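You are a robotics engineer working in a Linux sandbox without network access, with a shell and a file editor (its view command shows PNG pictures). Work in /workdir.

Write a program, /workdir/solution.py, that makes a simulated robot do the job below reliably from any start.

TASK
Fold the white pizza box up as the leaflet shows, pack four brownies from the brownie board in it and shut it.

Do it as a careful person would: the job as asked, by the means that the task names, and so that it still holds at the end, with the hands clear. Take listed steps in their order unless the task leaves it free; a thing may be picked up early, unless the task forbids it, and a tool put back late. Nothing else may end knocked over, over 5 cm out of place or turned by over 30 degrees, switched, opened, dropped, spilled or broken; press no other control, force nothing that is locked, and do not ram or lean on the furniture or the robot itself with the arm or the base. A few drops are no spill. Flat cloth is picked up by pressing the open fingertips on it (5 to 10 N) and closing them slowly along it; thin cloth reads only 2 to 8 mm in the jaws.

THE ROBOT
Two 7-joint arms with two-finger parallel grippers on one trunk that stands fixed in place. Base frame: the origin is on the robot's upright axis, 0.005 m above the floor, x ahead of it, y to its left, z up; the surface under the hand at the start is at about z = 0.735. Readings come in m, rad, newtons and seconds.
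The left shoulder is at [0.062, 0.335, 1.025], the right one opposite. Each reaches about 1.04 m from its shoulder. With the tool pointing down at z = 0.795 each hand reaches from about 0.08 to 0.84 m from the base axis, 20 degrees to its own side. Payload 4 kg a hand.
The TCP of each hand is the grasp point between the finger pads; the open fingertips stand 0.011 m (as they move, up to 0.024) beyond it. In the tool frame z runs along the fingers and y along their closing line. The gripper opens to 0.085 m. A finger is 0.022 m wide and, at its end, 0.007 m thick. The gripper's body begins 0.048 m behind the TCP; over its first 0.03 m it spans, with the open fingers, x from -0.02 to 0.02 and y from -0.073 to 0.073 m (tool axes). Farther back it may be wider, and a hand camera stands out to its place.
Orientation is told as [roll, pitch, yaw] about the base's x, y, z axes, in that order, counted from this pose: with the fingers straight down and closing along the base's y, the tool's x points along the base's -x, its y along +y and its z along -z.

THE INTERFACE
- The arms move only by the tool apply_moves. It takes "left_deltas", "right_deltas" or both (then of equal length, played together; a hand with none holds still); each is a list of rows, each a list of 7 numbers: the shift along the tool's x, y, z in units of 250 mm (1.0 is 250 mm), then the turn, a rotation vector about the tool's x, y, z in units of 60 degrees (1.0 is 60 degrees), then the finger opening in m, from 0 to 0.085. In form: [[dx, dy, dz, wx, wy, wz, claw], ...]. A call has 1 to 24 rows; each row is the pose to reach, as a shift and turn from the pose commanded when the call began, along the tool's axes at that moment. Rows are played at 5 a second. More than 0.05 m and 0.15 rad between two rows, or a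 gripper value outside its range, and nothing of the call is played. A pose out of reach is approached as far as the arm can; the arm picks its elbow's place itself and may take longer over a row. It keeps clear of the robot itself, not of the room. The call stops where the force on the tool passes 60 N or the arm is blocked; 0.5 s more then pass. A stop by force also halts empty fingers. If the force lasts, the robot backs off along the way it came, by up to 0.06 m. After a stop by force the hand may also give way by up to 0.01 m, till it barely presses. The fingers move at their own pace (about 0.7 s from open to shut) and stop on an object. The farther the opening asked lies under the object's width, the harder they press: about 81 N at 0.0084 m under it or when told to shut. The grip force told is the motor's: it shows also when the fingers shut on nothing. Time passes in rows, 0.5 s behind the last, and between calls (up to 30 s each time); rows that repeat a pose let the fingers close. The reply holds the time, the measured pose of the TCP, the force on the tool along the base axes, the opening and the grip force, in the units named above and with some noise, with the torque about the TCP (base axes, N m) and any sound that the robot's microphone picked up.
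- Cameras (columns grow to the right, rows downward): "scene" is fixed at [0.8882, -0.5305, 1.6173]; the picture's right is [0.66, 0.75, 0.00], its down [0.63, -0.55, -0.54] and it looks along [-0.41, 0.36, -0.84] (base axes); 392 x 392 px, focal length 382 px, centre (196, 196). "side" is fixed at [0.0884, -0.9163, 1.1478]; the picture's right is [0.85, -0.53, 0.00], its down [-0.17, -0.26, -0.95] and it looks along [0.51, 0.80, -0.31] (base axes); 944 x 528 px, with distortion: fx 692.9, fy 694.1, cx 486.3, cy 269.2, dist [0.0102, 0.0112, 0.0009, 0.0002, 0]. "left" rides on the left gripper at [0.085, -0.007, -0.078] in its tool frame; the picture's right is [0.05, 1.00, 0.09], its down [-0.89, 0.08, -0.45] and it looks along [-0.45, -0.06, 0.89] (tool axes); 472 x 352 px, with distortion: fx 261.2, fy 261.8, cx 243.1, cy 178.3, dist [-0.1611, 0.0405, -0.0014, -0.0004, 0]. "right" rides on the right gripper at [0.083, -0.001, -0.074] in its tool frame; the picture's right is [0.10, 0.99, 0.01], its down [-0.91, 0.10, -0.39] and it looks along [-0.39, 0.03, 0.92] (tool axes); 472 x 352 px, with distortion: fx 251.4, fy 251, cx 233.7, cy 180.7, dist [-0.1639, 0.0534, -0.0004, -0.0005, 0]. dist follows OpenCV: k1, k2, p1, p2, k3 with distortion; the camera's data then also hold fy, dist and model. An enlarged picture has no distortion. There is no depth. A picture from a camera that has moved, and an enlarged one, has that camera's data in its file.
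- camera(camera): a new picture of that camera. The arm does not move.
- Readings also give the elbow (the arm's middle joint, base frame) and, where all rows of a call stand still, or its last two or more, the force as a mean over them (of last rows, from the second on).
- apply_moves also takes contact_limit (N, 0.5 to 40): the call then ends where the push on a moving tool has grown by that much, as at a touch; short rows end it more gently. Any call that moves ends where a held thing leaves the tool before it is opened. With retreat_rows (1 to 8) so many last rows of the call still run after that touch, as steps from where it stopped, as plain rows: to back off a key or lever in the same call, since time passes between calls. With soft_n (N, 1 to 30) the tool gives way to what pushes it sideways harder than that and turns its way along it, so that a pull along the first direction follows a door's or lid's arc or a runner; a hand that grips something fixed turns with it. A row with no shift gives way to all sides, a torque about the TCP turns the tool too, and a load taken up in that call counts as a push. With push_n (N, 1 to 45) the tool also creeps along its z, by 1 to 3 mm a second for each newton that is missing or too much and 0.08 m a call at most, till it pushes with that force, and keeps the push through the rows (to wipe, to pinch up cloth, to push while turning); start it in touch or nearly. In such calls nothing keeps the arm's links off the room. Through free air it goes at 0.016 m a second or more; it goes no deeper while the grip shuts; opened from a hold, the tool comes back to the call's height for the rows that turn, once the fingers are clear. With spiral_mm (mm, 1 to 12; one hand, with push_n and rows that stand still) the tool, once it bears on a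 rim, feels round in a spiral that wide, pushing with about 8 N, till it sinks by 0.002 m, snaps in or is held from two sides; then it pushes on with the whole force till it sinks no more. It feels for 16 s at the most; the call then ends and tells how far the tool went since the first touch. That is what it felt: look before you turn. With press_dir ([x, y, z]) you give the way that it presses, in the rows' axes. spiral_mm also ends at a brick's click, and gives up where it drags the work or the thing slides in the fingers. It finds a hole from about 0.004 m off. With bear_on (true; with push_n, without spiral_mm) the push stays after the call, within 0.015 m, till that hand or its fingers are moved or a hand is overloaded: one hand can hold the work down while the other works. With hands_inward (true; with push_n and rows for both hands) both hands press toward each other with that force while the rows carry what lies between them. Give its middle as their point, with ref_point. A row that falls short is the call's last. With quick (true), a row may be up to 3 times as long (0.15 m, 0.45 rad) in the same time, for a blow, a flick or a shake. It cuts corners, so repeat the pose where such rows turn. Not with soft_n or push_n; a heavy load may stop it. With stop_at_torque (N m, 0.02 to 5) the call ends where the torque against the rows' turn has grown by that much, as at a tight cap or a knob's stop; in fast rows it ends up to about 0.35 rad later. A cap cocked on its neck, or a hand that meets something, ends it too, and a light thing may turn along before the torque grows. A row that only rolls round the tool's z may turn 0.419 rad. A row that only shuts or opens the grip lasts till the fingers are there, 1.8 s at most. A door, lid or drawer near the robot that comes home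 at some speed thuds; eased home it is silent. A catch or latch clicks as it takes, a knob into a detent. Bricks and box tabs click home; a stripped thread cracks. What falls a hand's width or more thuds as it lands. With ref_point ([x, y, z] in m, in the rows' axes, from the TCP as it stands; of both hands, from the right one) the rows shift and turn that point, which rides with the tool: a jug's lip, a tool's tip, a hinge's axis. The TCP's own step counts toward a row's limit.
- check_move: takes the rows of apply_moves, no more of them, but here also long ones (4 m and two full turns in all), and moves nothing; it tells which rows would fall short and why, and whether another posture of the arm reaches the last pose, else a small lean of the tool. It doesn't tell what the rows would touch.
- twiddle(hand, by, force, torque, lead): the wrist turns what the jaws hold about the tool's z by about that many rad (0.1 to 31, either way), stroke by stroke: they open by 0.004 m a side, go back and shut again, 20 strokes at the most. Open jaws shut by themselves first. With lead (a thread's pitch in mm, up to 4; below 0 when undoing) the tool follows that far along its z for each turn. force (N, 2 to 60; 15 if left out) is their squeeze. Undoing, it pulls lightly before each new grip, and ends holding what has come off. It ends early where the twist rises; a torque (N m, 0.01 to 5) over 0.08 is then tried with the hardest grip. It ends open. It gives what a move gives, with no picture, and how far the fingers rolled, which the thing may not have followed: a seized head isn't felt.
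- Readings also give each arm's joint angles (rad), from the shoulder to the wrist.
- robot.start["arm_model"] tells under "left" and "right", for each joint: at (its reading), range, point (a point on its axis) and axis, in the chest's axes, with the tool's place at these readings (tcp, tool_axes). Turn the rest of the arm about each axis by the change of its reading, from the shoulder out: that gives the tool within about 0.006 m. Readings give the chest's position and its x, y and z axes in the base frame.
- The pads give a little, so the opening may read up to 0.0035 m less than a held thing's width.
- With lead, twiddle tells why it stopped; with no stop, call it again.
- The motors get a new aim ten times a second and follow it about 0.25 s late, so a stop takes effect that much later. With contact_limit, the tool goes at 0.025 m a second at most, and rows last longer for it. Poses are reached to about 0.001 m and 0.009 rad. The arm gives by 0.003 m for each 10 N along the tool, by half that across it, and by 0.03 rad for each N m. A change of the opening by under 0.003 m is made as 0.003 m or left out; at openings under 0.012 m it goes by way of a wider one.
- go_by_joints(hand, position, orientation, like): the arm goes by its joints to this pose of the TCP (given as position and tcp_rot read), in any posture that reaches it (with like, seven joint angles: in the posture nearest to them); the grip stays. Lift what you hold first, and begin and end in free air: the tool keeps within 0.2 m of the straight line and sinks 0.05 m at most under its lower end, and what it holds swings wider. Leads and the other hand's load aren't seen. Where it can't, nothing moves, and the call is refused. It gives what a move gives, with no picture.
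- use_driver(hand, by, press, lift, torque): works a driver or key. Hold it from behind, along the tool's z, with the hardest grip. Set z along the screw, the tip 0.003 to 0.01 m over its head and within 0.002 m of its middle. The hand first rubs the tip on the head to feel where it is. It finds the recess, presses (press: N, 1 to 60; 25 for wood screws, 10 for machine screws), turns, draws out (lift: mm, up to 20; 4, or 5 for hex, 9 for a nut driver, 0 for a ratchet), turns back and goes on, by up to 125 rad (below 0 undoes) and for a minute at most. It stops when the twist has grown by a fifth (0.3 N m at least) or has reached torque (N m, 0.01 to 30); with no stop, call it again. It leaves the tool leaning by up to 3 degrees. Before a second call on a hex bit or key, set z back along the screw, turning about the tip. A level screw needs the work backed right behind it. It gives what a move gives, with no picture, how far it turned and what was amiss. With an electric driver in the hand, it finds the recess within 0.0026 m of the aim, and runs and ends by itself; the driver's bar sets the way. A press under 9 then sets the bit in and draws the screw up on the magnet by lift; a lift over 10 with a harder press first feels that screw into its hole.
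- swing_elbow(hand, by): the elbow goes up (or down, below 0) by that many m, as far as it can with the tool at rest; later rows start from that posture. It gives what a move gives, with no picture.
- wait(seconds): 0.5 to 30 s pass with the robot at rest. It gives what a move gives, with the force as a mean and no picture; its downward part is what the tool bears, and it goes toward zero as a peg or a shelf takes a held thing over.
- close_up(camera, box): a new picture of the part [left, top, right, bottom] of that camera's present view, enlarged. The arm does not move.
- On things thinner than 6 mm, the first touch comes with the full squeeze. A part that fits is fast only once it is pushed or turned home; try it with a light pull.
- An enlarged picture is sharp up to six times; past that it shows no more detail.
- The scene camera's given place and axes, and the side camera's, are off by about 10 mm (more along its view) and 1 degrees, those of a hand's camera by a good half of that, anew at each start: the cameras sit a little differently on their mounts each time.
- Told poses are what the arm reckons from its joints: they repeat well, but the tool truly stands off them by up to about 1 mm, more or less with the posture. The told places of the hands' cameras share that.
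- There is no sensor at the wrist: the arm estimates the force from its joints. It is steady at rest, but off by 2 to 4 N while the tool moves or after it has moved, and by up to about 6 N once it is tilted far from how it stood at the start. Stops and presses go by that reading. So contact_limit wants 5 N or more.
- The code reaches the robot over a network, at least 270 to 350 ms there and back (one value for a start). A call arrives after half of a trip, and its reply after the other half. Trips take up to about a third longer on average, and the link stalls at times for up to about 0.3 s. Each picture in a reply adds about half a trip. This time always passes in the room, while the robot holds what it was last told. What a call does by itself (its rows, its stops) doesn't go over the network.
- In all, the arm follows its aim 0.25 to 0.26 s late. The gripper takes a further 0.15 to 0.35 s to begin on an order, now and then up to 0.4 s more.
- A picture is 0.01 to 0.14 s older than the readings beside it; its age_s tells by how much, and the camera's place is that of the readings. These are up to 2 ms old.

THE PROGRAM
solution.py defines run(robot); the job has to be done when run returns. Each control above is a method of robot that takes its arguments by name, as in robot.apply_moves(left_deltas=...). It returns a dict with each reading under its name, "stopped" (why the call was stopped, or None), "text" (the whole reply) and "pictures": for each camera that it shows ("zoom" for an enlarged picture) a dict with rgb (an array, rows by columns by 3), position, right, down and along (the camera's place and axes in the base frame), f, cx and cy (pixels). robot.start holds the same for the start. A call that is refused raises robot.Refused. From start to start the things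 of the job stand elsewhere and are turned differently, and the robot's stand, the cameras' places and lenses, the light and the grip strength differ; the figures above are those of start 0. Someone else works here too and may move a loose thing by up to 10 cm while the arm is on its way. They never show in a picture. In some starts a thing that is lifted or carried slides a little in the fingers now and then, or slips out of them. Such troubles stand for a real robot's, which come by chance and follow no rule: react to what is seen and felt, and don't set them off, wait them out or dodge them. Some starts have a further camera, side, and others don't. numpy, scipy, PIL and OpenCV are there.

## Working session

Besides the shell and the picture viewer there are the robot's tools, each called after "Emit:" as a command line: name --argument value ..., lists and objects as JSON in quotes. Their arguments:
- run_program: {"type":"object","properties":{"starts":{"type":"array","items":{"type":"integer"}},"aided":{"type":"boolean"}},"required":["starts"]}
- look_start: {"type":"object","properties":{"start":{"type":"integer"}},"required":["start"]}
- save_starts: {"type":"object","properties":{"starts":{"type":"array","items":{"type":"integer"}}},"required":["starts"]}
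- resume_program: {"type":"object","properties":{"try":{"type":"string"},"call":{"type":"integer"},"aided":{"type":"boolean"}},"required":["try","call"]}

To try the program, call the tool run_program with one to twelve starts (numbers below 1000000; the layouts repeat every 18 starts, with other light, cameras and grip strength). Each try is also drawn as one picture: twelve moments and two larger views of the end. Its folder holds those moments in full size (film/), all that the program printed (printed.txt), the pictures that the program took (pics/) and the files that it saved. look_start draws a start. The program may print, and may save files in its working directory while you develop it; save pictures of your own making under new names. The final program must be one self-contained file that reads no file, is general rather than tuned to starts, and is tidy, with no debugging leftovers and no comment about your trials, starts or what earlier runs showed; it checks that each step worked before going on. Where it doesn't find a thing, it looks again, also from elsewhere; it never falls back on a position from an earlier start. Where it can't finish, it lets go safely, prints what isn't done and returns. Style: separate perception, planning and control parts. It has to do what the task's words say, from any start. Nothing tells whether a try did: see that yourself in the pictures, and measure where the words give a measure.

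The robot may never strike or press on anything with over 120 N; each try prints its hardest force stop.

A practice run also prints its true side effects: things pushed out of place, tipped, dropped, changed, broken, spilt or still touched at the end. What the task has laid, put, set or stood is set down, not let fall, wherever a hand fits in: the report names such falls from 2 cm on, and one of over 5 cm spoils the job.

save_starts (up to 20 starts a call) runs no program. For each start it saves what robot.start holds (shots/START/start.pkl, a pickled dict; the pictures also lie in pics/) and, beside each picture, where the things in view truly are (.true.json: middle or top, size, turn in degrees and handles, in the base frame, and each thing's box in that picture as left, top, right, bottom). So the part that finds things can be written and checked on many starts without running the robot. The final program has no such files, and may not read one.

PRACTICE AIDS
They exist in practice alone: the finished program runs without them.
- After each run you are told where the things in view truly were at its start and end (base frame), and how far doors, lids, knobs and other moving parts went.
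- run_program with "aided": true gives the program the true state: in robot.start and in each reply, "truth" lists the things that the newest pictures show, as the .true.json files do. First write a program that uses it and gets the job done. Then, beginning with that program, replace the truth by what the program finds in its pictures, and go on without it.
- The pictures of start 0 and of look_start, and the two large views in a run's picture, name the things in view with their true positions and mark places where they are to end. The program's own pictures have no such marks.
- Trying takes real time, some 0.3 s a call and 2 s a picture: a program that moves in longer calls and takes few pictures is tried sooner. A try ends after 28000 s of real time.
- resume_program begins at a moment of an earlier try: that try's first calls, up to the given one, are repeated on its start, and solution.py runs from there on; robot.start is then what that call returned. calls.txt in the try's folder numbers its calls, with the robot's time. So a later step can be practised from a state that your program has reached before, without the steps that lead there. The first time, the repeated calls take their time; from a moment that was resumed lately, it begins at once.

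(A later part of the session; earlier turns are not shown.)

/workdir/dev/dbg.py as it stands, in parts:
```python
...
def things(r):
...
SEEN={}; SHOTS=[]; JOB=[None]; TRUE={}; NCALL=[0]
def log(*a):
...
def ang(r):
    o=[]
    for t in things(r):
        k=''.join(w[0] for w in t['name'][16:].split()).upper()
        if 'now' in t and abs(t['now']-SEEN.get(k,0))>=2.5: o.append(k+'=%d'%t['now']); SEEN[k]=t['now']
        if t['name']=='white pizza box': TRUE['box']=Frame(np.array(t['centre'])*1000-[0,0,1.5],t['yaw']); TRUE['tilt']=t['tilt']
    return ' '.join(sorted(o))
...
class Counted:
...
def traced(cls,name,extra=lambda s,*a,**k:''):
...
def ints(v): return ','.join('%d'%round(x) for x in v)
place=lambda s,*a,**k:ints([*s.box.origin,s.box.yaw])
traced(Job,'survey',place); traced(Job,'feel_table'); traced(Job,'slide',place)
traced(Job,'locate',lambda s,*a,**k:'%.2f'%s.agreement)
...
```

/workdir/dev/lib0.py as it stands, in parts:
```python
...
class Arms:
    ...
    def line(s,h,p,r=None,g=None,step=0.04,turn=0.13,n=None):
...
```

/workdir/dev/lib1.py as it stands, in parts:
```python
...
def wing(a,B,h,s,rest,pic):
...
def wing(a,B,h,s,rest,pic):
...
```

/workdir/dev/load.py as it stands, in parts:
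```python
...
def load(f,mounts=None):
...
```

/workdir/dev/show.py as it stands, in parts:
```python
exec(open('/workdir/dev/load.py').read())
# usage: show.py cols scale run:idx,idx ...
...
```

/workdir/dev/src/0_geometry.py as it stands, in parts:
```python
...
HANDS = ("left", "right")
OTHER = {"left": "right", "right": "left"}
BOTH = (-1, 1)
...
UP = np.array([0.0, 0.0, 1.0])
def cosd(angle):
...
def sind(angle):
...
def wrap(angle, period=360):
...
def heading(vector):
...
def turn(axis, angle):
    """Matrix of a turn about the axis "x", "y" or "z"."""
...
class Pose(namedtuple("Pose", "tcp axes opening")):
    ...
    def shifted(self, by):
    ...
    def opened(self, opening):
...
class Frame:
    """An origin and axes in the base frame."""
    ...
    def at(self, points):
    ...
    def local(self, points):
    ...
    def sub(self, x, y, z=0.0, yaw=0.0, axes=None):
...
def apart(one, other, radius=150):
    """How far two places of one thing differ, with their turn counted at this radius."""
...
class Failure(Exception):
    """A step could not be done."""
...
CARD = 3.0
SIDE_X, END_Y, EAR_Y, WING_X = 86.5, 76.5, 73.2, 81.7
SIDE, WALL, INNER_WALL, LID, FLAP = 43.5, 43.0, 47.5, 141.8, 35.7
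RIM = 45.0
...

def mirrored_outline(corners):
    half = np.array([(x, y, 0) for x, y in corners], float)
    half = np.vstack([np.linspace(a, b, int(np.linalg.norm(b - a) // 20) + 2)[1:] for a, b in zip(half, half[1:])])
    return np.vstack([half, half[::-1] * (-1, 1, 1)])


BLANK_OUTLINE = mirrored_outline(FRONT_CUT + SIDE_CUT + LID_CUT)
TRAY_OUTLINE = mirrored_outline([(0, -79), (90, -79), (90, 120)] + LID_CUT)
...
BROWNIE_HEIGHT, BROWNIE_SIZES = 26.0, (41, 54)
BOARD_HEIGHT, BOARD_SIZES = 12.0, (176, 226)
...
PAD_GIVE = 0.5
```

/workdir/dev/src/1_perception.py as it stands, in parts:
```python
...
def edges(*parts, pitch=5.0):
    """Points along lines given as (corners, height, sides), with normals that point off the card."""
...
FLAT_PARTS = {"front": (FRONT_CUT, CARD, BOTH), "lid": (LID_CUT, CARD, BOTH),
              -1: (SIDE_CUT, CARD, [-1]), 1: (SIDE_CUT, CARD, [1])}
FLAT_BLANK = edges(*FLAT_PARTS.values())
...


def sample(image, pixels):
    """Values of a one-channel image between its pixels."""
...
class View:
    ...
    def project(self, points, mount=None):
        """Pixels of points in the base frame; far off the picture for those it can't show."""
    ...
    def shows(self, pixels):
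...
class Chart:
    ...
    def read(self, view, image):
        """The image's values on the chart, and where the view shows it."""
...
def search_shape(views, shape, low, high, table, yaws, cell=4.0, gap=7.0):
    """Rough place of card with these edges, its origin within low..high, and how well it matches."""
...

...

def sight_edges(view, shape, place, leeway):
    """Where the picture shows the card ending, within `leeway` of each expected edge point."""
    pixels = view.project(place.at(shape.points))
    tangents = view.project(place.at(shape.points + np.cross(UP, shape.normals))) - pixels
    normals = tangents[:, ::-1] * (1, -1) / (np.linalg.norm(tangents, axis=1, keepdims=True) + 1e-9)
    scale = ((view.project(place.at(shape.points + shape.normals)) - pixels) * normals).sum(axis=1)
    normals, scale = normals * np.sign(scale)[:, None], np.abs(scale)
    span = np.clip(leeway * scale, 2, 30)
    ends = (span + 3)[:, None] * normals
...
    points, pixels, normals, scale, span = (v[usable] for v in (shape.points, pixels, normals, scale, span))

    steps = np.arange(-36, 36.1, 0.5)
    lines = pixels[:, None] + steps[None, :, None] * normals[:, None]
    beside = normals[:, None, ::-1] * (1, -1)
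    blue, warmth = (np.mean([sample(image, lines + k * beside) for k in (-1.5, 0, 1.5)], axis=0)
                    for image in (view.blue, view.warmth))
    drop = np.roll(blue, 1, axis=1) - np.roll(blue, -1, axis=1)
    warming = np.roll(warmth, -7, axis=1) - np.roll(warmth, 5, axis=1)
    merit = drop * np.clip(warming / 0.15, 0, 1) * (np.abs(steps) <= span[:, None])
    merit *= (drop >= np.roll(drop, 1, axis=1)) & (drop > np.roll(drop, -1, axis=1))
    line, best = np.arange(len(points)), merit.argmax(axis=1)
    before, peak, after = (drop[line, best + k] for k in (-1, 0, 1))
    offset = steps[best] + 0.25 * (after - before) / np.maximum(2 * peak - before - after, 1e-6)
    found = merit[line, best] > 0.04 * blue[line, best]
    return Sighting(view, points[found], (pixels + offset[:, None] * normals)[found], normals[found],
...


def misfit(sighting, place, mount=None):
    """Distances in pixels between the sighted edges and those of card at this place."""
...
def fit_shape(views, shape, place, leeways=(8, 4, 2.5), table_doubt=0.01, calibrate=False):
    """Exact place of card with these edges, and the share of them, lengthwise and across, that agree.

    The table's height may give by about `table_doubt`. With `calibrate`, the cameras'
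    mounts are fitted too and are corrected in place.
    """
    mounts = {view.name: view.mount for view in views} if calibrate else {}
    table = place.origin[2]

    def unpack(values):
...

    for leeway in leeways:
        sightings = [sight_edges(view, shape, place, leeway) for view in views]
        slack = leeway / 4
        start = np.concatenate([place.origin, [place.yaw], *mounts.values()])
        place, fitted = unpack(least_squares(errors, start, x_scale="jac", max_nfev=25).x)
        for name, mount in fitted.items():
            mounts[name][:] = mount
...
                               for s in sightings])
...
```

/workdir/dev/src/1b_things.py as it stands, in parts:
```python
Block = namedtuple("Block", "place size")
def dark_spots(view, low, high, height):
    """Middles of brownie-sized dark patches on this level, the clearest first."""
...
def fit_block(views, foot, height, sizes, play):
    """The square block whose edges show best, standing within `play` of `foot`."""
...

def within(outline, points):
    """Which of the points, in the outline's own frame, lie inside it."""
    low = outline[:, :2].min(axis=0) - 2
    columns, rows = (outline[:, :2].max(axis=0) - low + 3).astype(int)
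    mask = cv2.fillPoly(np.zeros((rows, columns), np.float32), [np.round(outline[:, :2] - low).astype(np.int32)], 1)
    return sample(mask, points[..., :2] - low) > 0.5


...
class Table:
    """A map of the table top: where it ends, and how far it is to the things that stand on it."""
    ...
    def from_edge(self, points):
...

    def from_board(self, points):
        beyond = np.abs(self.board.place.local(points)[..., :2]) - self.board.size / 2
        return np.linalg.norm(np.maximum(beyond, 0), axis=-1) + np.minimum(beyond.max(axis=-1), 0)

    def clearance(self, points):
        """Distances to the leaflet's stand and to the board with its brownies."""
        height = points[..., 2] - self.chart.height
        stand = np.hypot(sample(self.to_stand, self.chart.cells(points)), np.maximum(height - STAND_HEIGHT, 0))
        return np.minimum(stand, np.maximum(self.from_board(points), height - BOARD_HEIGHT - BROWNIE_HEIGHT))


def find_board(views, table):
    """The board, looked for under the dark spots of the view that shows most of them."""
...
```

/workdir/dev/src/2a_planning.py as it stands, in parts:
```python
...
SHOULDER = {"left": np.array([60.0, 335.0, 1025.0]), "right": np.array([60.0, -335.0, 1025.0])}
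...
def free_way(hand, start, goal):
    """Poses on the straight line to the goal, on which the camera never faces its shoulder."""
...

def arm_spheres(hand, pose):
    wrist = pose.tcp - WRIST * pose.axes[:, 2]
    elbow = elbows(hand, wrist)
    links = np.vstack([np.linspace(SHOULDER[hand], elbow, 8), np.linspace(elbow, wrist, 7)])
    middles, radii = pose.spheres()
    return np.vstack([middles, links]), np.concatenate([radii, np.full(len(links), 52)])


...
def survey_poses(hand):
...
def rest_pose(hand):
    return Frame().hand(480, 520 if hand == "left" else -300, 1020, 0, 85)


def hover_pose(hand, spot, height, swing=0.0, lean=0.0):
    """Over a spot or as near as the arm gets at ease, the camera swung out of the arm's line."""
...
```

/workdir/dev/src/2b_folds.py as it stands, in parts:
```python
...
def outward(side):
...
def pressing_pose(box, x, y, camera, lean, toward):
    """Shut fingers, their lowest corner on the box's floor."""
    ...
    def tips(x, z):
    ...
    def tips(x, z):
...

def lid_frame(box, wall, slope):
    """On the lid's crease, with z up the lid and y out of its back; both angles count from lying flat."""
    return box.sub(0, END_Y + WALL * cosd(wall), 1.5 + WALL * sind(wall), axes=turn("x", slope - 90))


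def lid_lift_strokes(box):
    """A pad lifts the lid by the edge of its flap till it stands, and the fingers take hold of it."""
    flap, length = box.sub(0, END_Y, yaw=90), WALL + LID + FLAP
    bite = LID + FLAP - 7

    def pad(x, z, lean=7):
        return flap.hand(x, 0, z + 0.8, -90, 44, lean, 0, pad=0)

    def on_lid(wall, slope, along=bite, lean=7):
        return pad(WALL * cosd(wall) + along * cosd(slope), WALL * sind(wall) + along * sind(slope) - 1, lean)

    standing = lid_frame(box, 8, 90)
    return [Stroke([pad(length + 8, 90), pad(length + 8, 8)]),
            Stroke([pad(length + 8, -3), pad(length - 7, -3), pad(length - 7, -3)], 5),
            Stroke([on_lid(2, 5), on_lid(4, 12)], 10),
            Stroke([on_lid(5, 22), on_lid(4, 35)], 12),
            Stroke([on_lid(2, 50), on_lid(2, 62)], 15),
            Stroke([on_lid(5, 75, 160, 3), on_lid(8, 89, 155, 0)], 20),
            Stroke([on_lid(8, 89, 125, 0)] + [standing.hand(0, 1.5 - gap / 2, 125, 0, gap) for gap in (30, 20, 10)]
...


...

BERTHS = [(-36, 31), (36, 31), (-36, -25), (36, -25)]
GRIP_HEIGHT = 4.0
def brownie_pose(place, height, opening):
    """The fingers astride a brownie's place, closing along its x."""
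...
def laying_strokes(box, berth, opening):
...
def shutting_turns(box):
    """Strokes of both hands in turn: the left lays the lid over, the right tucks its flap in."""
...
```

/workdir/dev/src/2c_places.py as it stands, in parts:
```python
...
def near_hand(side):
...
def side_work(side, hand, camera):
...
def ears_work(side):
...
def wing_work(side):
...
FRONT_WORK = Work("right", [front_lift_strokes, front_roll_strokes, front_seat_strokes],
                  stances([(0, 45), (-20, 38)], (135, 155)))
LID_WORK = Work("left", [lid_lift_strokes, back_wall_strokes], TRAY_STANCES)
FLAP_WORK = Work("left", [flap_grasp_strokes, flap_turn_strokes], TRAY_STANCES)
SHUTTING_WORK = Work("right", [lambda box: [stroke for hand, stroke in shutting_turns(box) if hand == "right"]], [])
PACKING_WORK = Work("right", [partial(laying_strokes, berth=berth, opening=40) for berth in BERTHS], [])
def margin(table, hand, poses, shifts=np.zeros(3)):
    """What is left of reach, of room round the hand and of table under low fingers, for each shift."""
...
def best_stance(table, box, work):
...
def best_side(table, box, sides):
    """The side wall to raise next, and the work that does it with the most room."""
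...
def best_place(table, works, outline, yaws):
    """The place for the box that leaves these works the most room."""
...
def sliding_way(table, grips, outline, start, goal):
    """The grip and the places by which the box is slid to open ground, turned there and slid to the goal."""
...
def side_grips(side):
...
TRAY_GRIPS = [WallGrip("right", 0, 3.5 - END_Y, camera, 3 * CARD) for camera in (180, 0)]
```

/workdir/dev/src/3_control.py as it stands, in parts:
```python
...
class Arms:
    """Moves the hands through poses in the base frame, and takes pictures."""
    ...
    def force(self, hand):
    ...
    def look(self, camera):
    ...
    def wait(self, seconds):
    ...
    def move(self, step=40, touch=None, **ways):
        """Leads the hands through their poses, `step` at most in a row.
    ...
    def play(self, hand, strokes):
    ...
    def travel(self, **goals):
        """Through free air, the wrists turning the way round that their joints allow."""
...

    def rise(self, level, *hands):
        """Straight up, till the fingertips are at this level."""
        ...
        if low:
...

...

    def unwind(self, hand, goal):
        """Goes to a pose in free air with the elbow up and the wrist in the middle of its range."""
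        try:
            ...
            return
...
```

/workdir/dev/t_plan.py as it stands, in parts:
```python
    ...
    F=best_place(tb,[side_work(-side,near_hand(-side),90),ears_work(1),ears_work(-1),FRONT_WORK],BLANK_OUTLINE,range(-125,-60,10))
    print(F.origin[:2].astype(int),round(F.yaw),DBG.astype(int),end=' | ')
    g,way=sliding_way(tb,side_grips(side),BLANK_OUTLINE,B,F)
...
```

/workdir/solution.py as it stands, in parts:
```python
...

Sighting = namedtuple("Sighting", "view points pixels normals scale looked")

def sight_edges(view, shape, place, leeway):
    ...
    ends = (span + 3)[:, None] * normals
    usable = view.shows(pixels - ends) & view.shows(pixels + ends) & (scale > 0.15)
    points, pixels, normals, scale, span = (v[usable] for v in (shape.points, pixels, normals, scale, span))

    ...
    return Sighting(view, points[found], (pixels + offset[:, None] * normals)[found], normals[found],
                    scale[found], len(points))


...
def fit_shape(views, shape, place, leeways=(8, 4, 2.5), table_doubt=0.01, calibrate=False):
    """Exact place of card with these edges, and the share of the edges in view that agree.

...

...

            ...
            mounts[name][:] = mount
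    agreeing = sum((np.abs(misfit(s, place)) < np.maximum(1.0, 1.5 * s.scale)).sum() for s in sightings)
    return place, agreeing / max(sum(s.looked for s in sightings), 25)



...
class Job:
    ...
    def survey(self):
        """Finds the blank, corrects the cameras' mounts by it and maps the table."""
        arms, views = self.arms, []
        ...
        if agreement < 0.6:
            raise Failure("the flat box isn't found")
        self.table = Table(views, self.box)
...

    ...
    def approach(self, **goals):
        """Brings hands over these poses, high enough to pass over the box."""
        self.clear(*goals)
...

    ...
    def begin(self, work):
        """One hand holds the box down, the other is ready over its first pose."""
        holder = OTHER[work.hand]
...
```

```bash
cd /workdir; python3 - <<'E'
p='/workdir/dev/src/1_perception.py'; s=open(p).read()
s=s.replace('''FLAT_BLANK = edges(*FLAT_PARTS.values())
''','''FLAT_BLANK = edges(*FLAT_PARTS.values())
TRAY_PARTS = {"front rim": ([(0, -78), (80, -78)], RIM, BOTH), "side rims": ([(86, -68), (86, 68)], RIM, BOTH),
              "foot": ([(0, -77.5), (87.5, -77.5), (87.5, 68)], 0, BOTH)}
''')
s=s.replace('''    usable = view.shows(pixels - ends) & view.shows(pixels + ends) & (scale > 0.15)
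''','''    heights, outside = shape.points[:, 2], ((place.local(view.eye) - shape.points) * shape.normals).sum(axis=1)
    against_table = (heights == CARD) | ((heights > CARD) == (outside < 10))
    usable = against_table & view.shows(pixels - ends) & view.shows(pixels + ends) & (scale > 0.15)
''')
s=s.replace('''Sighting = namedtuple("Sighting", "view points pixels normals scale looked")''','''Sighting = namedtuple("Sighting", "view points pixels normals scale lengthwise found")''')
s=s.replace('''                    scale[found], len(points))''','''                    scale[found], np.abs(shape.normals[usable, 0]) > 0.7, found)''')
s=s.replace('''    agreeing = sum((np.abs(misfit(s, place)) < np.maximum(1.0, 1.5 * s.scale)).sum() for s in sightings)
    return place, agreeing / max(sum(s.looked for s in sightings), 25)
''','''    sought = np.concatenate([s.lengthwise for s in sightings])
    agreeing = np.concatenate([s.lengthwise[s.found][np.abs(misfit(s, place)) < np.maximum(1.2, 2 * s.scale)]
                               for s in sightings])
    return place, min((agreeing == way).sum() / max((sought == way).sum(), 15) for way in (False, True))
''')
s=s.replace('''and the share of the edges in view that agree.''','''and the share of them, lengthwise and across, that agree.''')
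open(p,'w').write(s)
E
cat > dev/t1.py <<'E'
exec(open('/workdir/dev/load.py').read())
sh=edges(*TRAY_PARTS.values()); rng=np.random.default_rng(0)
for s in (1,5,13):
  for k in range(24,36,2):
    vs=[load('runs/048_start%d/v%03d.pkl'%(s,k+i)) for i in (0,1)]
    t=[x for v in vs for x in v.truth if x['name']=='white pizza box'][0]; T=Frame((*np.array(t['centre'][:2])*1000,vs[0].d['box'][0][2]),t['yaw'])
    o=''
    for use in (vs,vs[1:]):
        P,q=fit_shape(use,sh,T.sub(*rng.normal(0,4,2),yaw=rng.normal(0,2)),(12,6,3)); o+=' %s %.1f q%.2f |'%(T.local(P.origin)[:2],P.yaw-T.yaw,q)
    R,sc=search_shape(vs,sh,T.origin[:2]-140,T.origin[:2]+140,T.origin[2],T.yaw+np.arange(-45,46,3))
    print(s,k,o,T.local(R.origin)[:2],'%.0f %.2f'%(R.yaw-T.yaw,sc))
E
python3 dev/t1.py
```

```text
1 24  [ 3.2 -0.2] 2.6 q0.53 | [ 0.8 -0.2] 0.1 q0.40 | [-1.2 52.6] 0 0.37
1 26  [ 0.2 -0.5] -0.1 q0.99 | [ 0.2 -0.5] -0.1 q0.98 | [ 5.1 -2.4] 0 0.49
1 28  [ 0.9 -0.2] -0.2 q0.72 | [ 0.6 -0.1] -0.1 q0.59 | [ 1.4 -3.8] 0 0.65
1 30  [ 0.4 -0.2] -0.4 q0.71 | [0.4 1.6] -0.4 q0.62 | [0. 0.] 0 0.66
1 32  [ 0.8 -0.5] -0.2 q0.73 | [ 0.9 -0.7] -0.4 q0.59 | [ 1.4 -3.8] 0 0.66
1 34  [0.7 1. ] -0.8 q0.95 | [0.5 2.1] -0.4 q0.71 | [0. 0.] 0 0.67
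5 24  [-4.1 -1.3] -2.0 q0.00 | [ 4.5 -5.1] 4.7 q0.00 | [ -1.2 132.2] 0 0.30
5 26  [-1.1  0.2] -0.3 q1.00 | [-1.1  0.2] -0.2 q1.00 | [0. 0.] 0 0.55
5 28  [ 0.6 -0.1] 0.3 q0.99 | [ 0.4 -0.2] 0.2 q1.00 | [0. 0.] 0 0.77
5 30  [-0.2 -0.5] -0.0 q1.00 | [-0.4 -0.4] -0.1 q1.00 | [0. 0.] 0 0.77
5 32  [-0.3 -0.6] -0.7 q0.99 | [-0.5 -0.5] -0.7 q1.00 | [0. 0.] 0 0.77
5 34  [ 0.2 -0.9] -0.3 q1.00 | [ 0.2 -0.9] -0.4 q1.00 | [0. 0.] 0 0.76
13 24  [-0.2 -0.9] 0.8 q0.20 | [ 1.  -0.6] 0.4 q0.13 | [-0.8 68.1] 0 0.43
13 26  [ 0.  -1.1] -0.2 q1.00 | [-0.  -1.1] -0.2 q1.00 | [0. 0.] 0 0.50
13 28  [-0.1 -1.1] -0.0 q0.97 | [-0.2 -1.2] -0.1 q0.98 | [ 2.  -3.5] 0 0.75
13 30  [ 0.5 -1.2] 0.4 q0.97 | [ 0.4 -1.3] 0.4 q0.98 | [ 2.1 -3.4] 0 0.76
13 32  [-0.1 -0.9] 0.1 q0.94 | [-0.3 -1. ] 0.1 q1.00 | [-1.5 -5.5] 0 0.74
13 34  [ 0.1 -1.5] 0.1 q0.96 | [-0.1 -1.5] 0.1 q1.00 | [ 2.  -3.5] 0 0.75
```

```bash
cd /workdir; cat >> dev/src/1_perception.py <<'E'


def line_strength(views, start, end):
    """How clearly the views show an edge along this line."""
    strength = 0.0
    for view in views:
        pixels = view.project(np.linspace(start, end, 15))
        across = (pixels[-1] - pixels[0])[::-1] * (1, -1)
        across *= 1.2 / np.linalg.norm(across)
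        step = np.log((sample(view.blue, pixels + across) + 10) / (sample(view.blue, pixels - across) + 10))
        strength += np.sqrt(abs(np.median(step * view.shows(pixels))))
    return strength


def fold_angle(views, cut_edge, angles):
    """The angle at which a flap's cut edge, given as lines for an angle, shows best."""
    return max(angles, key=lambda angle: sum(max(line_strength([view], *line) for line in cut_edge(angle))
                                             for view in views))


def side_angle(views, box, side):
    def cut_edge(angle):
        return [box.at([(side * (SIDE_X + SIDE * cosd(angle) + face), y, 1.5 + SIDE * sind(angle)) for y in (-65, 65)])
                for face in (-1.5, 1.5)]

    return fold_angle(views, cut_edge, range(0, 130, 2))


def ear_angle(views, box, side, end, slope):
    wall = box.sub(side * SIDE_X, end * EAR_Y, 1.5, axes=turn("y", side * (90 - slope)))

    def cut_edge(angle):
        ear = wall.sub(0, 0, yaw=side * end * angle)
        return [ear.at([(face, end * along, 41) for along in (10, 33)]) for face in (-1.5, 1.5)]

    return fold_angle(views, cut_edge, range(-20, 150, 3))
E
cat > dev/t1.py <<'E'
exec(open('/workdir/dev/load.py').read())
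for s in (0,1,5,13):
  for k in range(12,24,2):
    vs=[load('runs/048_start%d/v%03d.pkl'%(s,k+i)) for i in (0,1)]
    B=Frame(*vs[0].d['box']); B,q=fit_shape(vs,edges(FLAT_PARTS['lid']),B,(12,6,3))
    A={''.join(w[0] for w in t['name'][16:].split()).upper():round(t['now']) for v in vs for t in v.truth if 'now' in t}
    o=''
    for side,n in ((-1,'L'),(1,'R')):
        a=side_angle(vs,B,side); o+=' %sS %d/%s'%(n,a,A.get(n+'S'))
        if a>45:
            for end,m in ((-1,'F'),(1,'B')): o+=' %d/%s'%(ear_angle(vs,B,side,end,a),A.get(n+m+'E'))
    print(s,k,o)
E
python3 dev/t1.py
```

```text
0 12  LS 6/0 RS 84/None -5/None -2/-1
0 14  LS 0/0 RS 86/81 -2/-1 -2/-1
0 16  LS 82/83 -2/None -2/-4 RS 86/81 -2/-1 -2/-1
0 18  LS 84/84 91/92 94/92 RS 80/81 -2/-1 1/-1
0 20  LS 88/84 88/92 94/92 RS 86/81 142/92 94/93
0 22  LS 88/84 148/None 97/92 RS 80/81 4/92 91/93
1 12  LS 86/84 -11/-7 -5/-7 RS 0/0
1 14  LS 86/84 -5/-7 -11/-7 RS 8/0
1 16  LS 84/84 7/-7 -8/-7 RS 86/82 -20/None -2/-1
1 18  LS 84/84 7/-7 -8/-7 RS 82/82 -20/92 91/92
1 20  LS 76/76 139/88 91/92 RS 82/82 -20/None 91/92
1 22  LS 80/76 -20/None 94/92 RS 0/82
5 12  LS 8/0 RS 84/81 1/-1 -2/-1
5 14  LS 2/0 RS 84/81 -20/-1 1/-1
5 16  LS 84/83 -20/-4 -5/-4 RS 82/81 -20/None -5/-1
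5 18  LS 84/84 -20/90 91/90 RS 82/81 -20/None -5/-1
5 20  LS 84/84 -20/90 91/90 RS 86/81 -20/93 97/92
5 22  LS 0/84 RS 6/81
13 12  LS 80/82 1/-1 1/-1 RS 6/0
13 14  LS 80/82 1/-1 1/-1 RS 6/0
13 16  LS 84/82 4/-1 1/-1 RS 84/82 58/None 1/-1
13 18  LS 84/82 1/-1 -2/-1 RS 84/82 91/92 94/93
13 20  LS 84/82 88/90 91/90 RS 86/82 88/92 94/93
13 22  LS 0/82 RS 126/82 64/None 124/93
```

```bash
cd /workdir; python3 - <<'E'
p='/workdir/dev/src/1_perception.py'; s=open(p).read()
s=s.replace("([(0, -78), (80, -78)], RIM, BOTH)","([(0, -78.6), (80, -78.6)], RIM, BOTH)")
s+='''

def wing_angle(views, box, side):
    def cut_edge(angle):
        wings = [lid_frame(box, 35, slope).sub(side * WING_X, 0, yaw=-side * angle) for slope in range(62, 82, 3)]
        return [wing.at([(side * 35, face, up) for up in (50, 118)]) for wing in wings for face in (-1.5, 1.5)]

    return fold_angle(views, cut_edge, range(30, 130, 3))
'''
open(p,'w').write(s)

p='/workdir/dev/src/2b_folds.py'; s=open(p).read()
a=s.index('def lid_frame('); b=s.index('def lid_lift_strokes')
lf=s[a:b]; s=s[:a]+s[b:]
s=s.replace("BERTHS = [(-36, 31), (36, 31), (-36, -25), (36, -25)]","BERTHS = [(-35, 37), (35, 37), (-35, -23), (35, -23)]")
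open(p,'w').write(s)
p='/workdir/dev/src/0_geometry.py'; s=open(p).read()
s=s.replace("def mirrored_outline(",lf+"def mirrored_outline(")
open(p,'w').write(s)

p='/workdir/dev/src/1b_things.py'; s=open(p).read()
s=s.replace('''        """Distances to the leaflet's stand and to the board with its brownies."""''','''        """Distances to the leaflet's stand, the board with its brownies and what juts over the table's left end."""''')
s=s.replace('''        return np.minimum(stand, np.maximum(self.from_board(points), height - BOARD_HEIGHT - BROWNIE_HEIGHT))''','''        board = np.maximum(self.from_board(points), height - BOARD_HEIGHT - BROWNIE_HEIGHT)
        return np.min([stand, board, self.edges[1].local(points)[..., 0] - np.clip(height, 0, 80)], axis=0)''')
s+='''

def ground_under(point, table, box):
    """The point on the box's floor, the board or the table that lies under this one."""
    if within(TRAY_OUTLINE, box.local([point]))[0]:
        height = CARD
    else:
        height = BOARD_HEIGHT if table.from_board(point) < 0 else 0
    return np.array([point[0], point[1], table.chart.height + height])


def find_brownies(view, table, box):
    """The brownies that one picture shows from nearly above."""
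    top = table.chart.height + BOARD_HEIGHT / 2 + BROWNIE_HEIGHT
    spots = dark_spots(view, view.eye - 230, view.eye + 230, top)
    return [fit_block([view], ground_under(spot, table, box), BROWNIE_HEIGHT, BROWNIE_SIZES, 14)
            for spot in spots[table.from_edge(spots) > 25]]


def darkness(view, place):
    """How dark the patch is where a brownie at this place has its top, against the whole picture."""
    patch = place.at([(x, y, BROWNIE_HEIGHT) for x in range(-12, 13, 3) for y in range(-12, 13, 3)])
    red = view.rgb[..., 0]
    return 1 - np.percentile(sample(red, view.project(patch)), 40) / np.median(red[view.clear > 0])
'''
open(p,'w').write(s)

p='/workdir/dev/src/2a_planning.py'; s=open(p).read()
s=s.replace('''    return Frame().hand(480, 520 if hand == "left" else -300, 1020, 0, 85)
''','''    return Frame().hand(480, 400 if hand == "left" else -250, 1020, -60 if hand == "left" else 60, 85)


def lookout_poses(spot, height):
    """Both hands over a spot, their cameras facing each other."""
    middle = Frame((np.clip(spot[0], 420, 640), np.clip(spot[1], 40, 250), spot[2]), -90)
    return {hand: middle.hand(side * 125, 0, height, outward(-side), 85, 15, outward(side))
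            for hand, side in zip(HANDS, BOTH)}
''')
open(p,'w').write(s)

p='/workdir/dev/src/2c_places.py'; s=open(p).read()
s+='''

def best_grasp(table, brownies, others):
    """The brownie to take next, its place turned so that the fingers have most room on its x."""
    def merit(brownie):
        fingers = brownie.place.at([(x * (brownie.size / 2 + 12), y, 0) for x in BOTH for y in (-10, 0, 10)])
        room = min([20] + [beyond_block(other, fingers).min() for other in brownies + others
                           if np.linalg.norm(other.place.origin - brownie.place.origin) > 10])
        poses = [brownie_pose(brownie.place, height, 70) for height in (45, 70)]
        return min(room, margin(table, "right", poses)) - abs(wrap(brownie.place.yaw + 20)) / 30

    return max((Block(place.sub(0, 0, yaw=by), size) for place, size in brownies for by in range(0, 360, 90)), key=merit)
'''
open(p,'w').write(s)
p='/workdir/dev/src/1b_things.py'; s=open(p).read()
a=s.index('    def from_board'); b=s.index('    def clearance')
s=s[:a]+s[b:]
s=s.replace("self.from_board(points)","beyond_block(self.board, points)").replace("table.from_board(point)","beyond_block(table.board, point)")
s=s.replace('''def within(''','''def beyond_block(block, points):
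    """Level distances of the points from a block, below zero within it."""
    beyond = np.abs(block.place.local(points)[..., :2]) - block.size / 2
    return np.linalg.norm(np.maximum(beyond, 0), axis=-1) + np.minimum(beyond.max(axis=-1), 0)


def within(''')
open(p,'w').write(s)

p='/workdir/dev/src/3_control.py'; s=open(p).read()
a=s.index('    def rise('); b=s.index('    def unwind')
s=s[:a]+'''    def rise(self, hand, level):
        """Eases any push, then goes straight up till the fingertips are at this level."""
        pose = self.commanded[hand]._replace(tcp=self.pose(hand).tcp)
        if pose.tips[2] < level - 3:
            self.move(25, **{hand: [pose, pose, pose.shifted(UP * (level - pose.tips[2]))]})

    def press(self, hand, pose, force):
        """Pushes straight down on what lies under the fingertips in this pose."""
        self.move(**{hand: [pose.shifted(6 * UP)]})
        unloaded = self.force(hand)
        missing = 0.6 * force * UP
        for _ in range(4):
            pose = pose.shifted(-arm_give(hand, pose) @ missing)
            self.move(5, **{hand: [pose]})
            missing = force * UP - (self.force(hand) - unloaded)
            if np.linalg.norm(missing) < 3.5:
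                break
        if missing[2] > 0.6 * force:
            raise Failure("the %s hand finds nothing to press on" % hand)

'''+s[b:]
open(p,'w').write(s)
p='/workdir/dev/src/2a_planning.py'; s=open(p).read()
s=s.replace('''def arm_spheres(''','''def arm_give(hand, pose):
    """How the arm yields to a force, in mm for each newton: pushed up, it also swings outward."""
    line = pose.tips - SHOULDER[hand]
    reach, axes = np.linalg.norm(line[:2]), turn("z", heading(line))
    swing = np.clip((reach - 190) / 1200, 0.06, 0.27)
    return axes @ np.array([[0.6, 0, swing], [0, 0.6, 0], [swing, 0, 0.14 + reach / 1170]]) @ axes.T


def arm_spheres(''')
open(p,'w').write(s)
E
cat > dev/src/4_job.py <<'E'

# -------------------------------------------------------------------------- the job

HOLDING_FORCE = 36.0
SEARCH_AREA = ((250, -300), (800, 500))


class Job:
    def __init__(self, robot):
        self.arms = Arms(robot)
        self.box = self.table = None
        self.views = []
        self.marks = dict(FLAT_PARTS)
        self.headroom = {"left": 110, "right": 110}
        self.brownie_sizes = []
        self.extra_squeeze = 0.0

    # Looking

    def survey(self):
        """Finds the blank, corrects the cameras' mounts by it and maps the table."""
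        arms, views = self.arms, []
        for hand in HANDS:
            arms.unwind(hand, survey_poses(hand)[1])
        for left, right in zip(*map(survey_poses, HANDS)):
            arms.travel(left=left, right=right)
            views += [arms.look(hand) for hand in HANDS]
        rough, _ = search_shape(views, FLAT_BLANK, *SEARCH_AREA, 740, range(-180, 180, 3))
        self.box, agreement = fit_shape(views, FLAT_BLANK, rough, (20, 12, 6, 3), 10, True)
        if agreement < 0.4:
            raise Failure("the flat box isn't found")
        for hand in HANDS:
            for height, swing, lean in ((170, 80, 0), (260, 0, 25), (170, -80, 0)):
                arms.travel(**{hand: hover_pose(hand, self.box.at((0, 40, 0)), height, swing, lean),
                               OTHER[hand]: rest_pose(OTHER[hand])})
                views.append(arms.look(hand))
        self.box, agreement = fit_shape(views, FLAT_BLANK, self.box, (12, 6, 3), 10, True)
        if agreement < 0.75:
            raise Failure("the pictures of the flat box don't agree")
        self.feel_table()
        self.table = Table(views, self.box)
        self.table.board = find_board(views[2:6], self.table)

    def feel_table(self):
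        pose = self.box.hand(0, 0, CARD, -60 - self.box.yaw)
        self.approach(left=pose, right=rest_pose("right"))
        self.arms.press("left", pose, 14)
        self.box = self.box.sub(0, 0, self.box.local(self.arms.pose("left").tips)[2] - CARD + PAD_GIVE)

    def locate(self):
        """Finds the box anew by the edges that are still where the blank has them, or by its rim."""
        shape = edges(*self.marks.values())
        for height in (225, 280, 250, 225):
            self.approach(**lookout_poses(self.box.at((0, 45, 0)), height))
            self.views = [self.arms.look(hand) for hand in HANDS]
            place, self.agreement = fit_shape(self.views, shape, self.box, (12, 6, 3))
            if self.agreement > 0.55:
                self.box = place
                return
            x, y, z = self.box.origin
            rough, _ = search_shape(self.views, shape, (x - 150, y - 150), (x + 150, y + 150), z,
                                    self.box.yaw + np.arange(-42, 43, 3))
            place, agreement = fit_shape(self.views, shape, rough, (12, 6, 3))
            if agreement > 0.4:
                self.box = place
        raise Failure("the box isn't found again")

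    # Common moves

    def clear(self, *hands):
        for hand in hands:
            self.arms.rise(hand, self.box.origin[2] + self.headroom[hand])

    def approach(self, **goals):
        """Brings hands over these poses, high enough to pass over the box."""
        self.clear(*goals)
        heights = {hand: self.box.local(goal.tips)[2] for hand, goal in goals.items()}
        self.arms.travel(**{hand: goal.shifted(UP * max(self.headroom[hand] - heights[hand], 0))
                            for hand, goal in goals.items()})

    def begin(self, work):
        """One hand holds the box down, the other is ready over its first pose."""
        holder = OTHER[work.hand]
        pose = pressing_pose(self.box, *best_stance(self.table, self.box, work))
        self.approach(**{work.hand: work.parts[0](self.box)[0].poses[0], holder: pose})
        self.arms.press(holder, pose, HOLDING_FORCE)

    def do(self, work, pinches=False):
        """Does a work and looks at the box. With `pinches`, its first part has to end with card in the fingers."""
        self.begin(work)
        for part in work.parts:
            self.arms.play(work.hand, part(self.box))
            if pinches and part is work.parts[0]:
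                self.expect_width(work.hand, CARD)
        self.clear(work.hand)
        self.locate()

    def expect_width(self, hand, width):
        if not -1.7 < self.arms.pose(hand).opening - width < 3:
            raise Failure("the card isn't between the fingers")

    def slide(self, grips, outline, goal):
        grip, places = sliding_way(self.table, grips, outline, self.box, goal)
        hand = grip.hand
        self.approach(**{hand: grip.pose(self.box, 26), OTHER[hand]: rest_pose(OTHER[hand])})
        self.arms.move(**{hand: [grip.pose(self.box, 26)]})
        self.arms.move(**{hand: [grip.pose(self.box)] * 4})
        self.expect_width(hand, grip.thickness)
        self.arms.move(20, **{hand: [grip.pose(place, height=19) for place in places] + [grip.pose(goal)]})
        self.arms.move(**{hand: [grip.pose(goal, 26)] * 4})
        self.box = goal
        self.locate()

    def let_go(self):
        """Opens the fingers a little and lifts both hands off the work."""
        for hand in HANDS:
            pose = self.arms.pose(hand)
            self.arms.move(**{hand: [pose.opened(min(pose.opening + 14, 85) if pose.opening > 1 else 0)] * 3})
        if self.box is not None:
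            self.clear(*HANDS)

    def attempt(self, step, *details, tries=3):
        """Does a step, and does it again from a fresh look if it fails."""
        for _ in range(tries - 1):
            try:
                return step(*details)
            except Failure as failure:
                print("Trying again: %s." % failure)
                self.let_go()
                if self.table is not None:
                    self.locate()
        return step(*details)

    # The leaflet's steps

    def raise_side(self, sides):
        side, work = best_side(self.table, self.box, sides)
        self.marks.pop(side, None)
        self.do(work)
        if side_angle(self.views, self.box, side) < 65:
            raise Failure("a side wall doesn't stand")
        return side

    def raise_sides(self):
        first = self.attempt(self.raise_side, BOTH)
        works = [side_work(-first, near_hand(-first), 90), ears_work(-1), ears_work(1), FRONT_WORK]
        goal = best_place(self.table, works, BLANK_OUTLINE, range(-115, -70, 10))
        self.attempt(self.slide, side_grips(first), BLANK_OUTLINE, goal)
        self.attempt(self.raise_side, [-first])

    def fold_ears_of(self, side):
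        self.do(ears_work(side))
        slope = side_angle(self.views, self.box, side)
        self.note = [slope] + [ear_angle(self.views, self.box, side, end, slope) for end in BOTH]

    def fold_ears(self):
        for side in BOTH:
            self.attempt(self.fold_ears_of, side)

    def fold_front(self):
        del self.marks["front"]
        self.do(FRONT_WORK._replace(parts=FRONT_WORK.parts[:1]))
        self.arms.heard = ""
        self.do(FRONT_WORK._replace(parts=FRONT_WORK.parts[1:]))
        if "click" not in self.arms.heard:
            raise Failure("the tabs haven't clicked in")
        self.marks.update(TRAY_PARTS)

    def raise_lid(self):
        works = [LID_WORK, wing_work(-1), wing_work(1), FLAP_WORK, PACKING_WORK, SHUTTING_WORK]
        goal = best_place(self.table, works, TRAY_OUTLINE, range(-40, 25, 10))
        self.attempt(self.slide, TRAY_GRIPS, TRAY_OUTLINE, goal)
        del self.marks["lid"]
        self.headroom["left"] = 225
        self.attempt(self.do, LID_WORK, True)

    def fold_wing(self, side):
        self.do(wing_work(side), pinches=True)
        self.note = wing_angle(self.views, self.box, side)

    def fold_lid_flaps(self):
        for side in BOTH:
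            self.attempt(self.fold_wing, side)
        self.attempt(self.do, FLAP_WORK, True)

    # The brownies

    def sort_brownies(self):
        """The free berths, the brownies that lie in the others, and those that lie astray in the box."""
        self.locate()
        free, packed, astray = list(BERTHS), [], []
        for brownie in find_brownies(self.views[1], self.table, self.box):
            spot = self.box.local(brownie.place.origin)[:2]
            berths = [berth for berth in free if np.abs(spot - berth).max() < 12]
            if berths:
                free.remove(berths[0])
                packed.append(brownie)
            elif (np.abs(spot) < (SIDE_X, END_Y)).all():
                astray.append(brownie)
        return free, packed, astray

    def seek_brownies(self):
        """The brownies outside the box, looked for over the board and then round it."""
        board = self.table.board.place.origin
        between = (board + self.box.origin) / 2
        for spot in (board, between, between + (100, 0, 0), board - (0, 120, 0)):
            self.approach(right=Frame(spot, -15).hand(0, -55, 190, 90, 85, 12, -90), left=rest_pose("left"))
            found = [brownie for brownie in find_brownies(self.arms.look("right"), self.table, self.box)
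                     if (np.abs(self.box.local(brownie.place.origin)[:2]) > (SIDE_X, END_Y)).any()]
            if found:
                self.brownie_sizes += [brownie.size for brownie in found]
                return found
        raise Failure("no brownie is found")

    def close_in(self, brownie):
        """Hovers right over a brownie and gives its place as seen from there."""
        hover = brownie_pose(brownie.place, BROWNIE_HEIGHT + 12, 85)
        self.approach(right=hover, left=rest_pose("left"))
        self.arms.move(20, right=[hover])
        view = self.arms.look("right")
        seen = fit_block([view], brownie.place.origin, BROWNIE_HEIGHT, BROWNIE_SIZES, 14)
        place = Frame(seen.place.origin, brownie.place.yaw + wrap(seen.place.yaw - brownie.place.yaw, 90))
        self.note = (brownie, Block(place, seen.size), darkness(view, place))
        if darkness(view, place) < 0.3 or apart(place, brownie.place, 25) > 10:
            raise Failure("the brownie isn't where it was")
        return place

    def take(self, place, size):
        """Closes the fingers in small steps till they hold the soft brownie, and gives their opening."""
        self.arms.move(right=[brownie_pose(place, BROWNIE_HEIGHT + 8, size + 15)] * 3)
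        self.arms.move(12, right=[brownie_pose(place, 0, size + 15)])
        for squeeze in np.array([-8.6, -2.4, 0.8, 4.0, 7.2, 10.4]) + self.extra_squeeze:
            self.arms.move(right=[brownie_pose(place, 0, size - squeeze)] * 2)
            if squeeze > 3 and self.arms.grip("right") > (2.5 if squeeze > 6 else 4.0):
                self.arms.wait(0.5)
                if self.arms.grip("right") > 2.2:
                    break
        return size - squeeze

    def expect_held(self, place, height):
        self.note = darkness(self.arms.look("right"), place.sub(0, 0, height))
        if self.note < 0.3:
            raise Failure("the brownie isn't in the fingers")

    def pack_one(self, brownie, berth):
        size = np.median(self.brownie_sizes) + 2.5
        place = self.close_in(brownie)
        opening = self.take(place, size)
        height = self.box.origin[2] + CARD + 60 - place.origin[2]
        self.arms.move(10, right=[brownie_pose(place, height, opening)])
        self.expect_held(place, height)
        strokes = laying_strokes(self.box, berth, opening)
        self.arms.move(25, right=free_way("right", self.arms.commanded["right"], strokes[0].poses[0]))
        self.expect_held(self.box.sub(*berth, CARD), 60)
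        self.arms.play("right", strokes)
        self.arms.move(right=[self.arms.commanded["right"].opened(size + 6)] * 3)
        self.clear("right")

    def pack(self):
        for _ in range(12):
            free, packed, astray = self.sort_brownies()
            if not free:
                return
            try:
                self.pack_one(best_grasp(self.table, astray or self.seek_brownies(), packed), free[0])
            except Failure as failure:
                print("Trying again: %s." % failure)
                self.let_go()
        raise Failure("not all four brownies are in the box")

    def shut(self):
        turns = shutting_turns(self.box)
        self.approach(**{hand: stroke.poses[0] for hand, stroke in turns[:2]})
        for hand, stroke in turns:
            self.arms.play(hand, [stroke])
        self.arms.move(left=[self.box.hand(0, 110, 35, 0)])
        self.locate()
E
python3 - <<'E'
p='/workdir/dev/dbg.py'; s=open(p).read()
a=s.index("traced(Job,'survey'")
s=s[:a]+'''BR=[]
def brownies():
    b=[t for t in things(JOB[0].arms.reply) if t['name']=='brownie']
    return b
def berr(k):
    b=brownies()
    if not b: return '?'
    t=min(b,key=lambda t:np.linalg.norm(np.array(t['centre'])*1000-k.place.origin))
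    return '(%s y%d s%.1f/%d t%d)'%(ints(k.place.local(np.array(t['centre'])*1000)),wrap(t['yaw']-k.place.yaw,90),k.size,t['size'][0]*1000,t.get('tilt',0))
traced(Job,'survey',place); traced(Job,'slide',place)
traced(Job,'locate',lambda s,*a,**k:'%.2f'%s.agreement)
traced(Job,'begin',lambda s,w:ints(s.arms.force(OTHER[w.hand])))
for n in ('fold_ears_of','fold_wing'): traced(Job,n,lambda s,*a:s.note)
traced(Job,'close_in',lambda s,*a:berr(s.note[0])+berr(s.note[1])+' d%.2f'%s.note[2])
traced(Job,'take',lambda s,p,z:'sq%.1f f%.1f '%(z-s.arms.pose('right').opening,s.arms.grip('right'))+berr(Block(p,z)))
traced(Job,'expect_held',lambda s,p,h:'d%.2f f%.1f '%(s.note,s.arms.grip('right'))+berr(Block(p.sub(0,0,h),0)))
traced(Arms,'play',lambda s,h,*a:'%s w%.1f'%(h[0],s.pose(h).opening))
_print=print
def print(*a,**k):
    _print(*a,**k)
    if 'file' not in k: log('PRINT c%d'%NCALL[0],*a)
'''
open(p,'w').write(s)
E
cat > dev/run_a.py <<'E'
def run(robot):
    j=JOB[0]=Job(Counted(robot))
    try:
        j.attempt(j.survey); j.raise_sides(); j.fold_ears(); j.fold_front(); j.raise_lid(); j.fold_lid_flaps(); j.pack(); j.shut()
        j.arms.wait(10); j.locate()
    except Exception as e:
        print('FAILED',e); log(traceback.format_exc()[-600:])
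    log('END',' '.join('%s=%d'%kv for kv in sorted(SEEN.items())))
E
sed -i '/global DBG/d' dev/src/2c_places.py
dev/build.sh dev/dbg.py dev/run_a.py; sed -i 's/DBG.astype(int),//; s/,DBG.astype(int)//' dev/t_plan.py; python3 dev/t_plan.py | cut -d'|' -f2,4,5
```

```text
 [490 110] -95 | [450  40] -10 [150, 28] | 180 78 4.2s
 [540 140] -95 | [480 190] -20 [126, 41] | 180 56 4.2s
 [450 220] -95 | [460 210] -30 [118, 10] | 180 48 4.1s
 [520 140] -95 | [450 150] -30 [95, 16] | 180 100 4.1s
 [510 170] -95 | [450 170] -30 [127, 29] | 180 55 4.3s
 [510 180] -105 | [470 210] -20 [125, 67] | 180 60 4.2s
 [560 110] -95 | [470  50] -10 [149, 36] | 180 67 4.1s
 [520 140] -95 | [450 150] -30 [97, 16] | 180 109 4.2s
 [440 230] -95 | [450 180] -30 [123, 36] | 180 78 4.2s
 [460 210] -95 | [450 170] -30 [123, 29] | 180 77 4.2s
 [510 150] -95 | [450 170] -30 [123, 29] | 180 72 4.1s
 [470 210] -95 | [460 200] -30 [123, 42] | 180 71 4.1s
```

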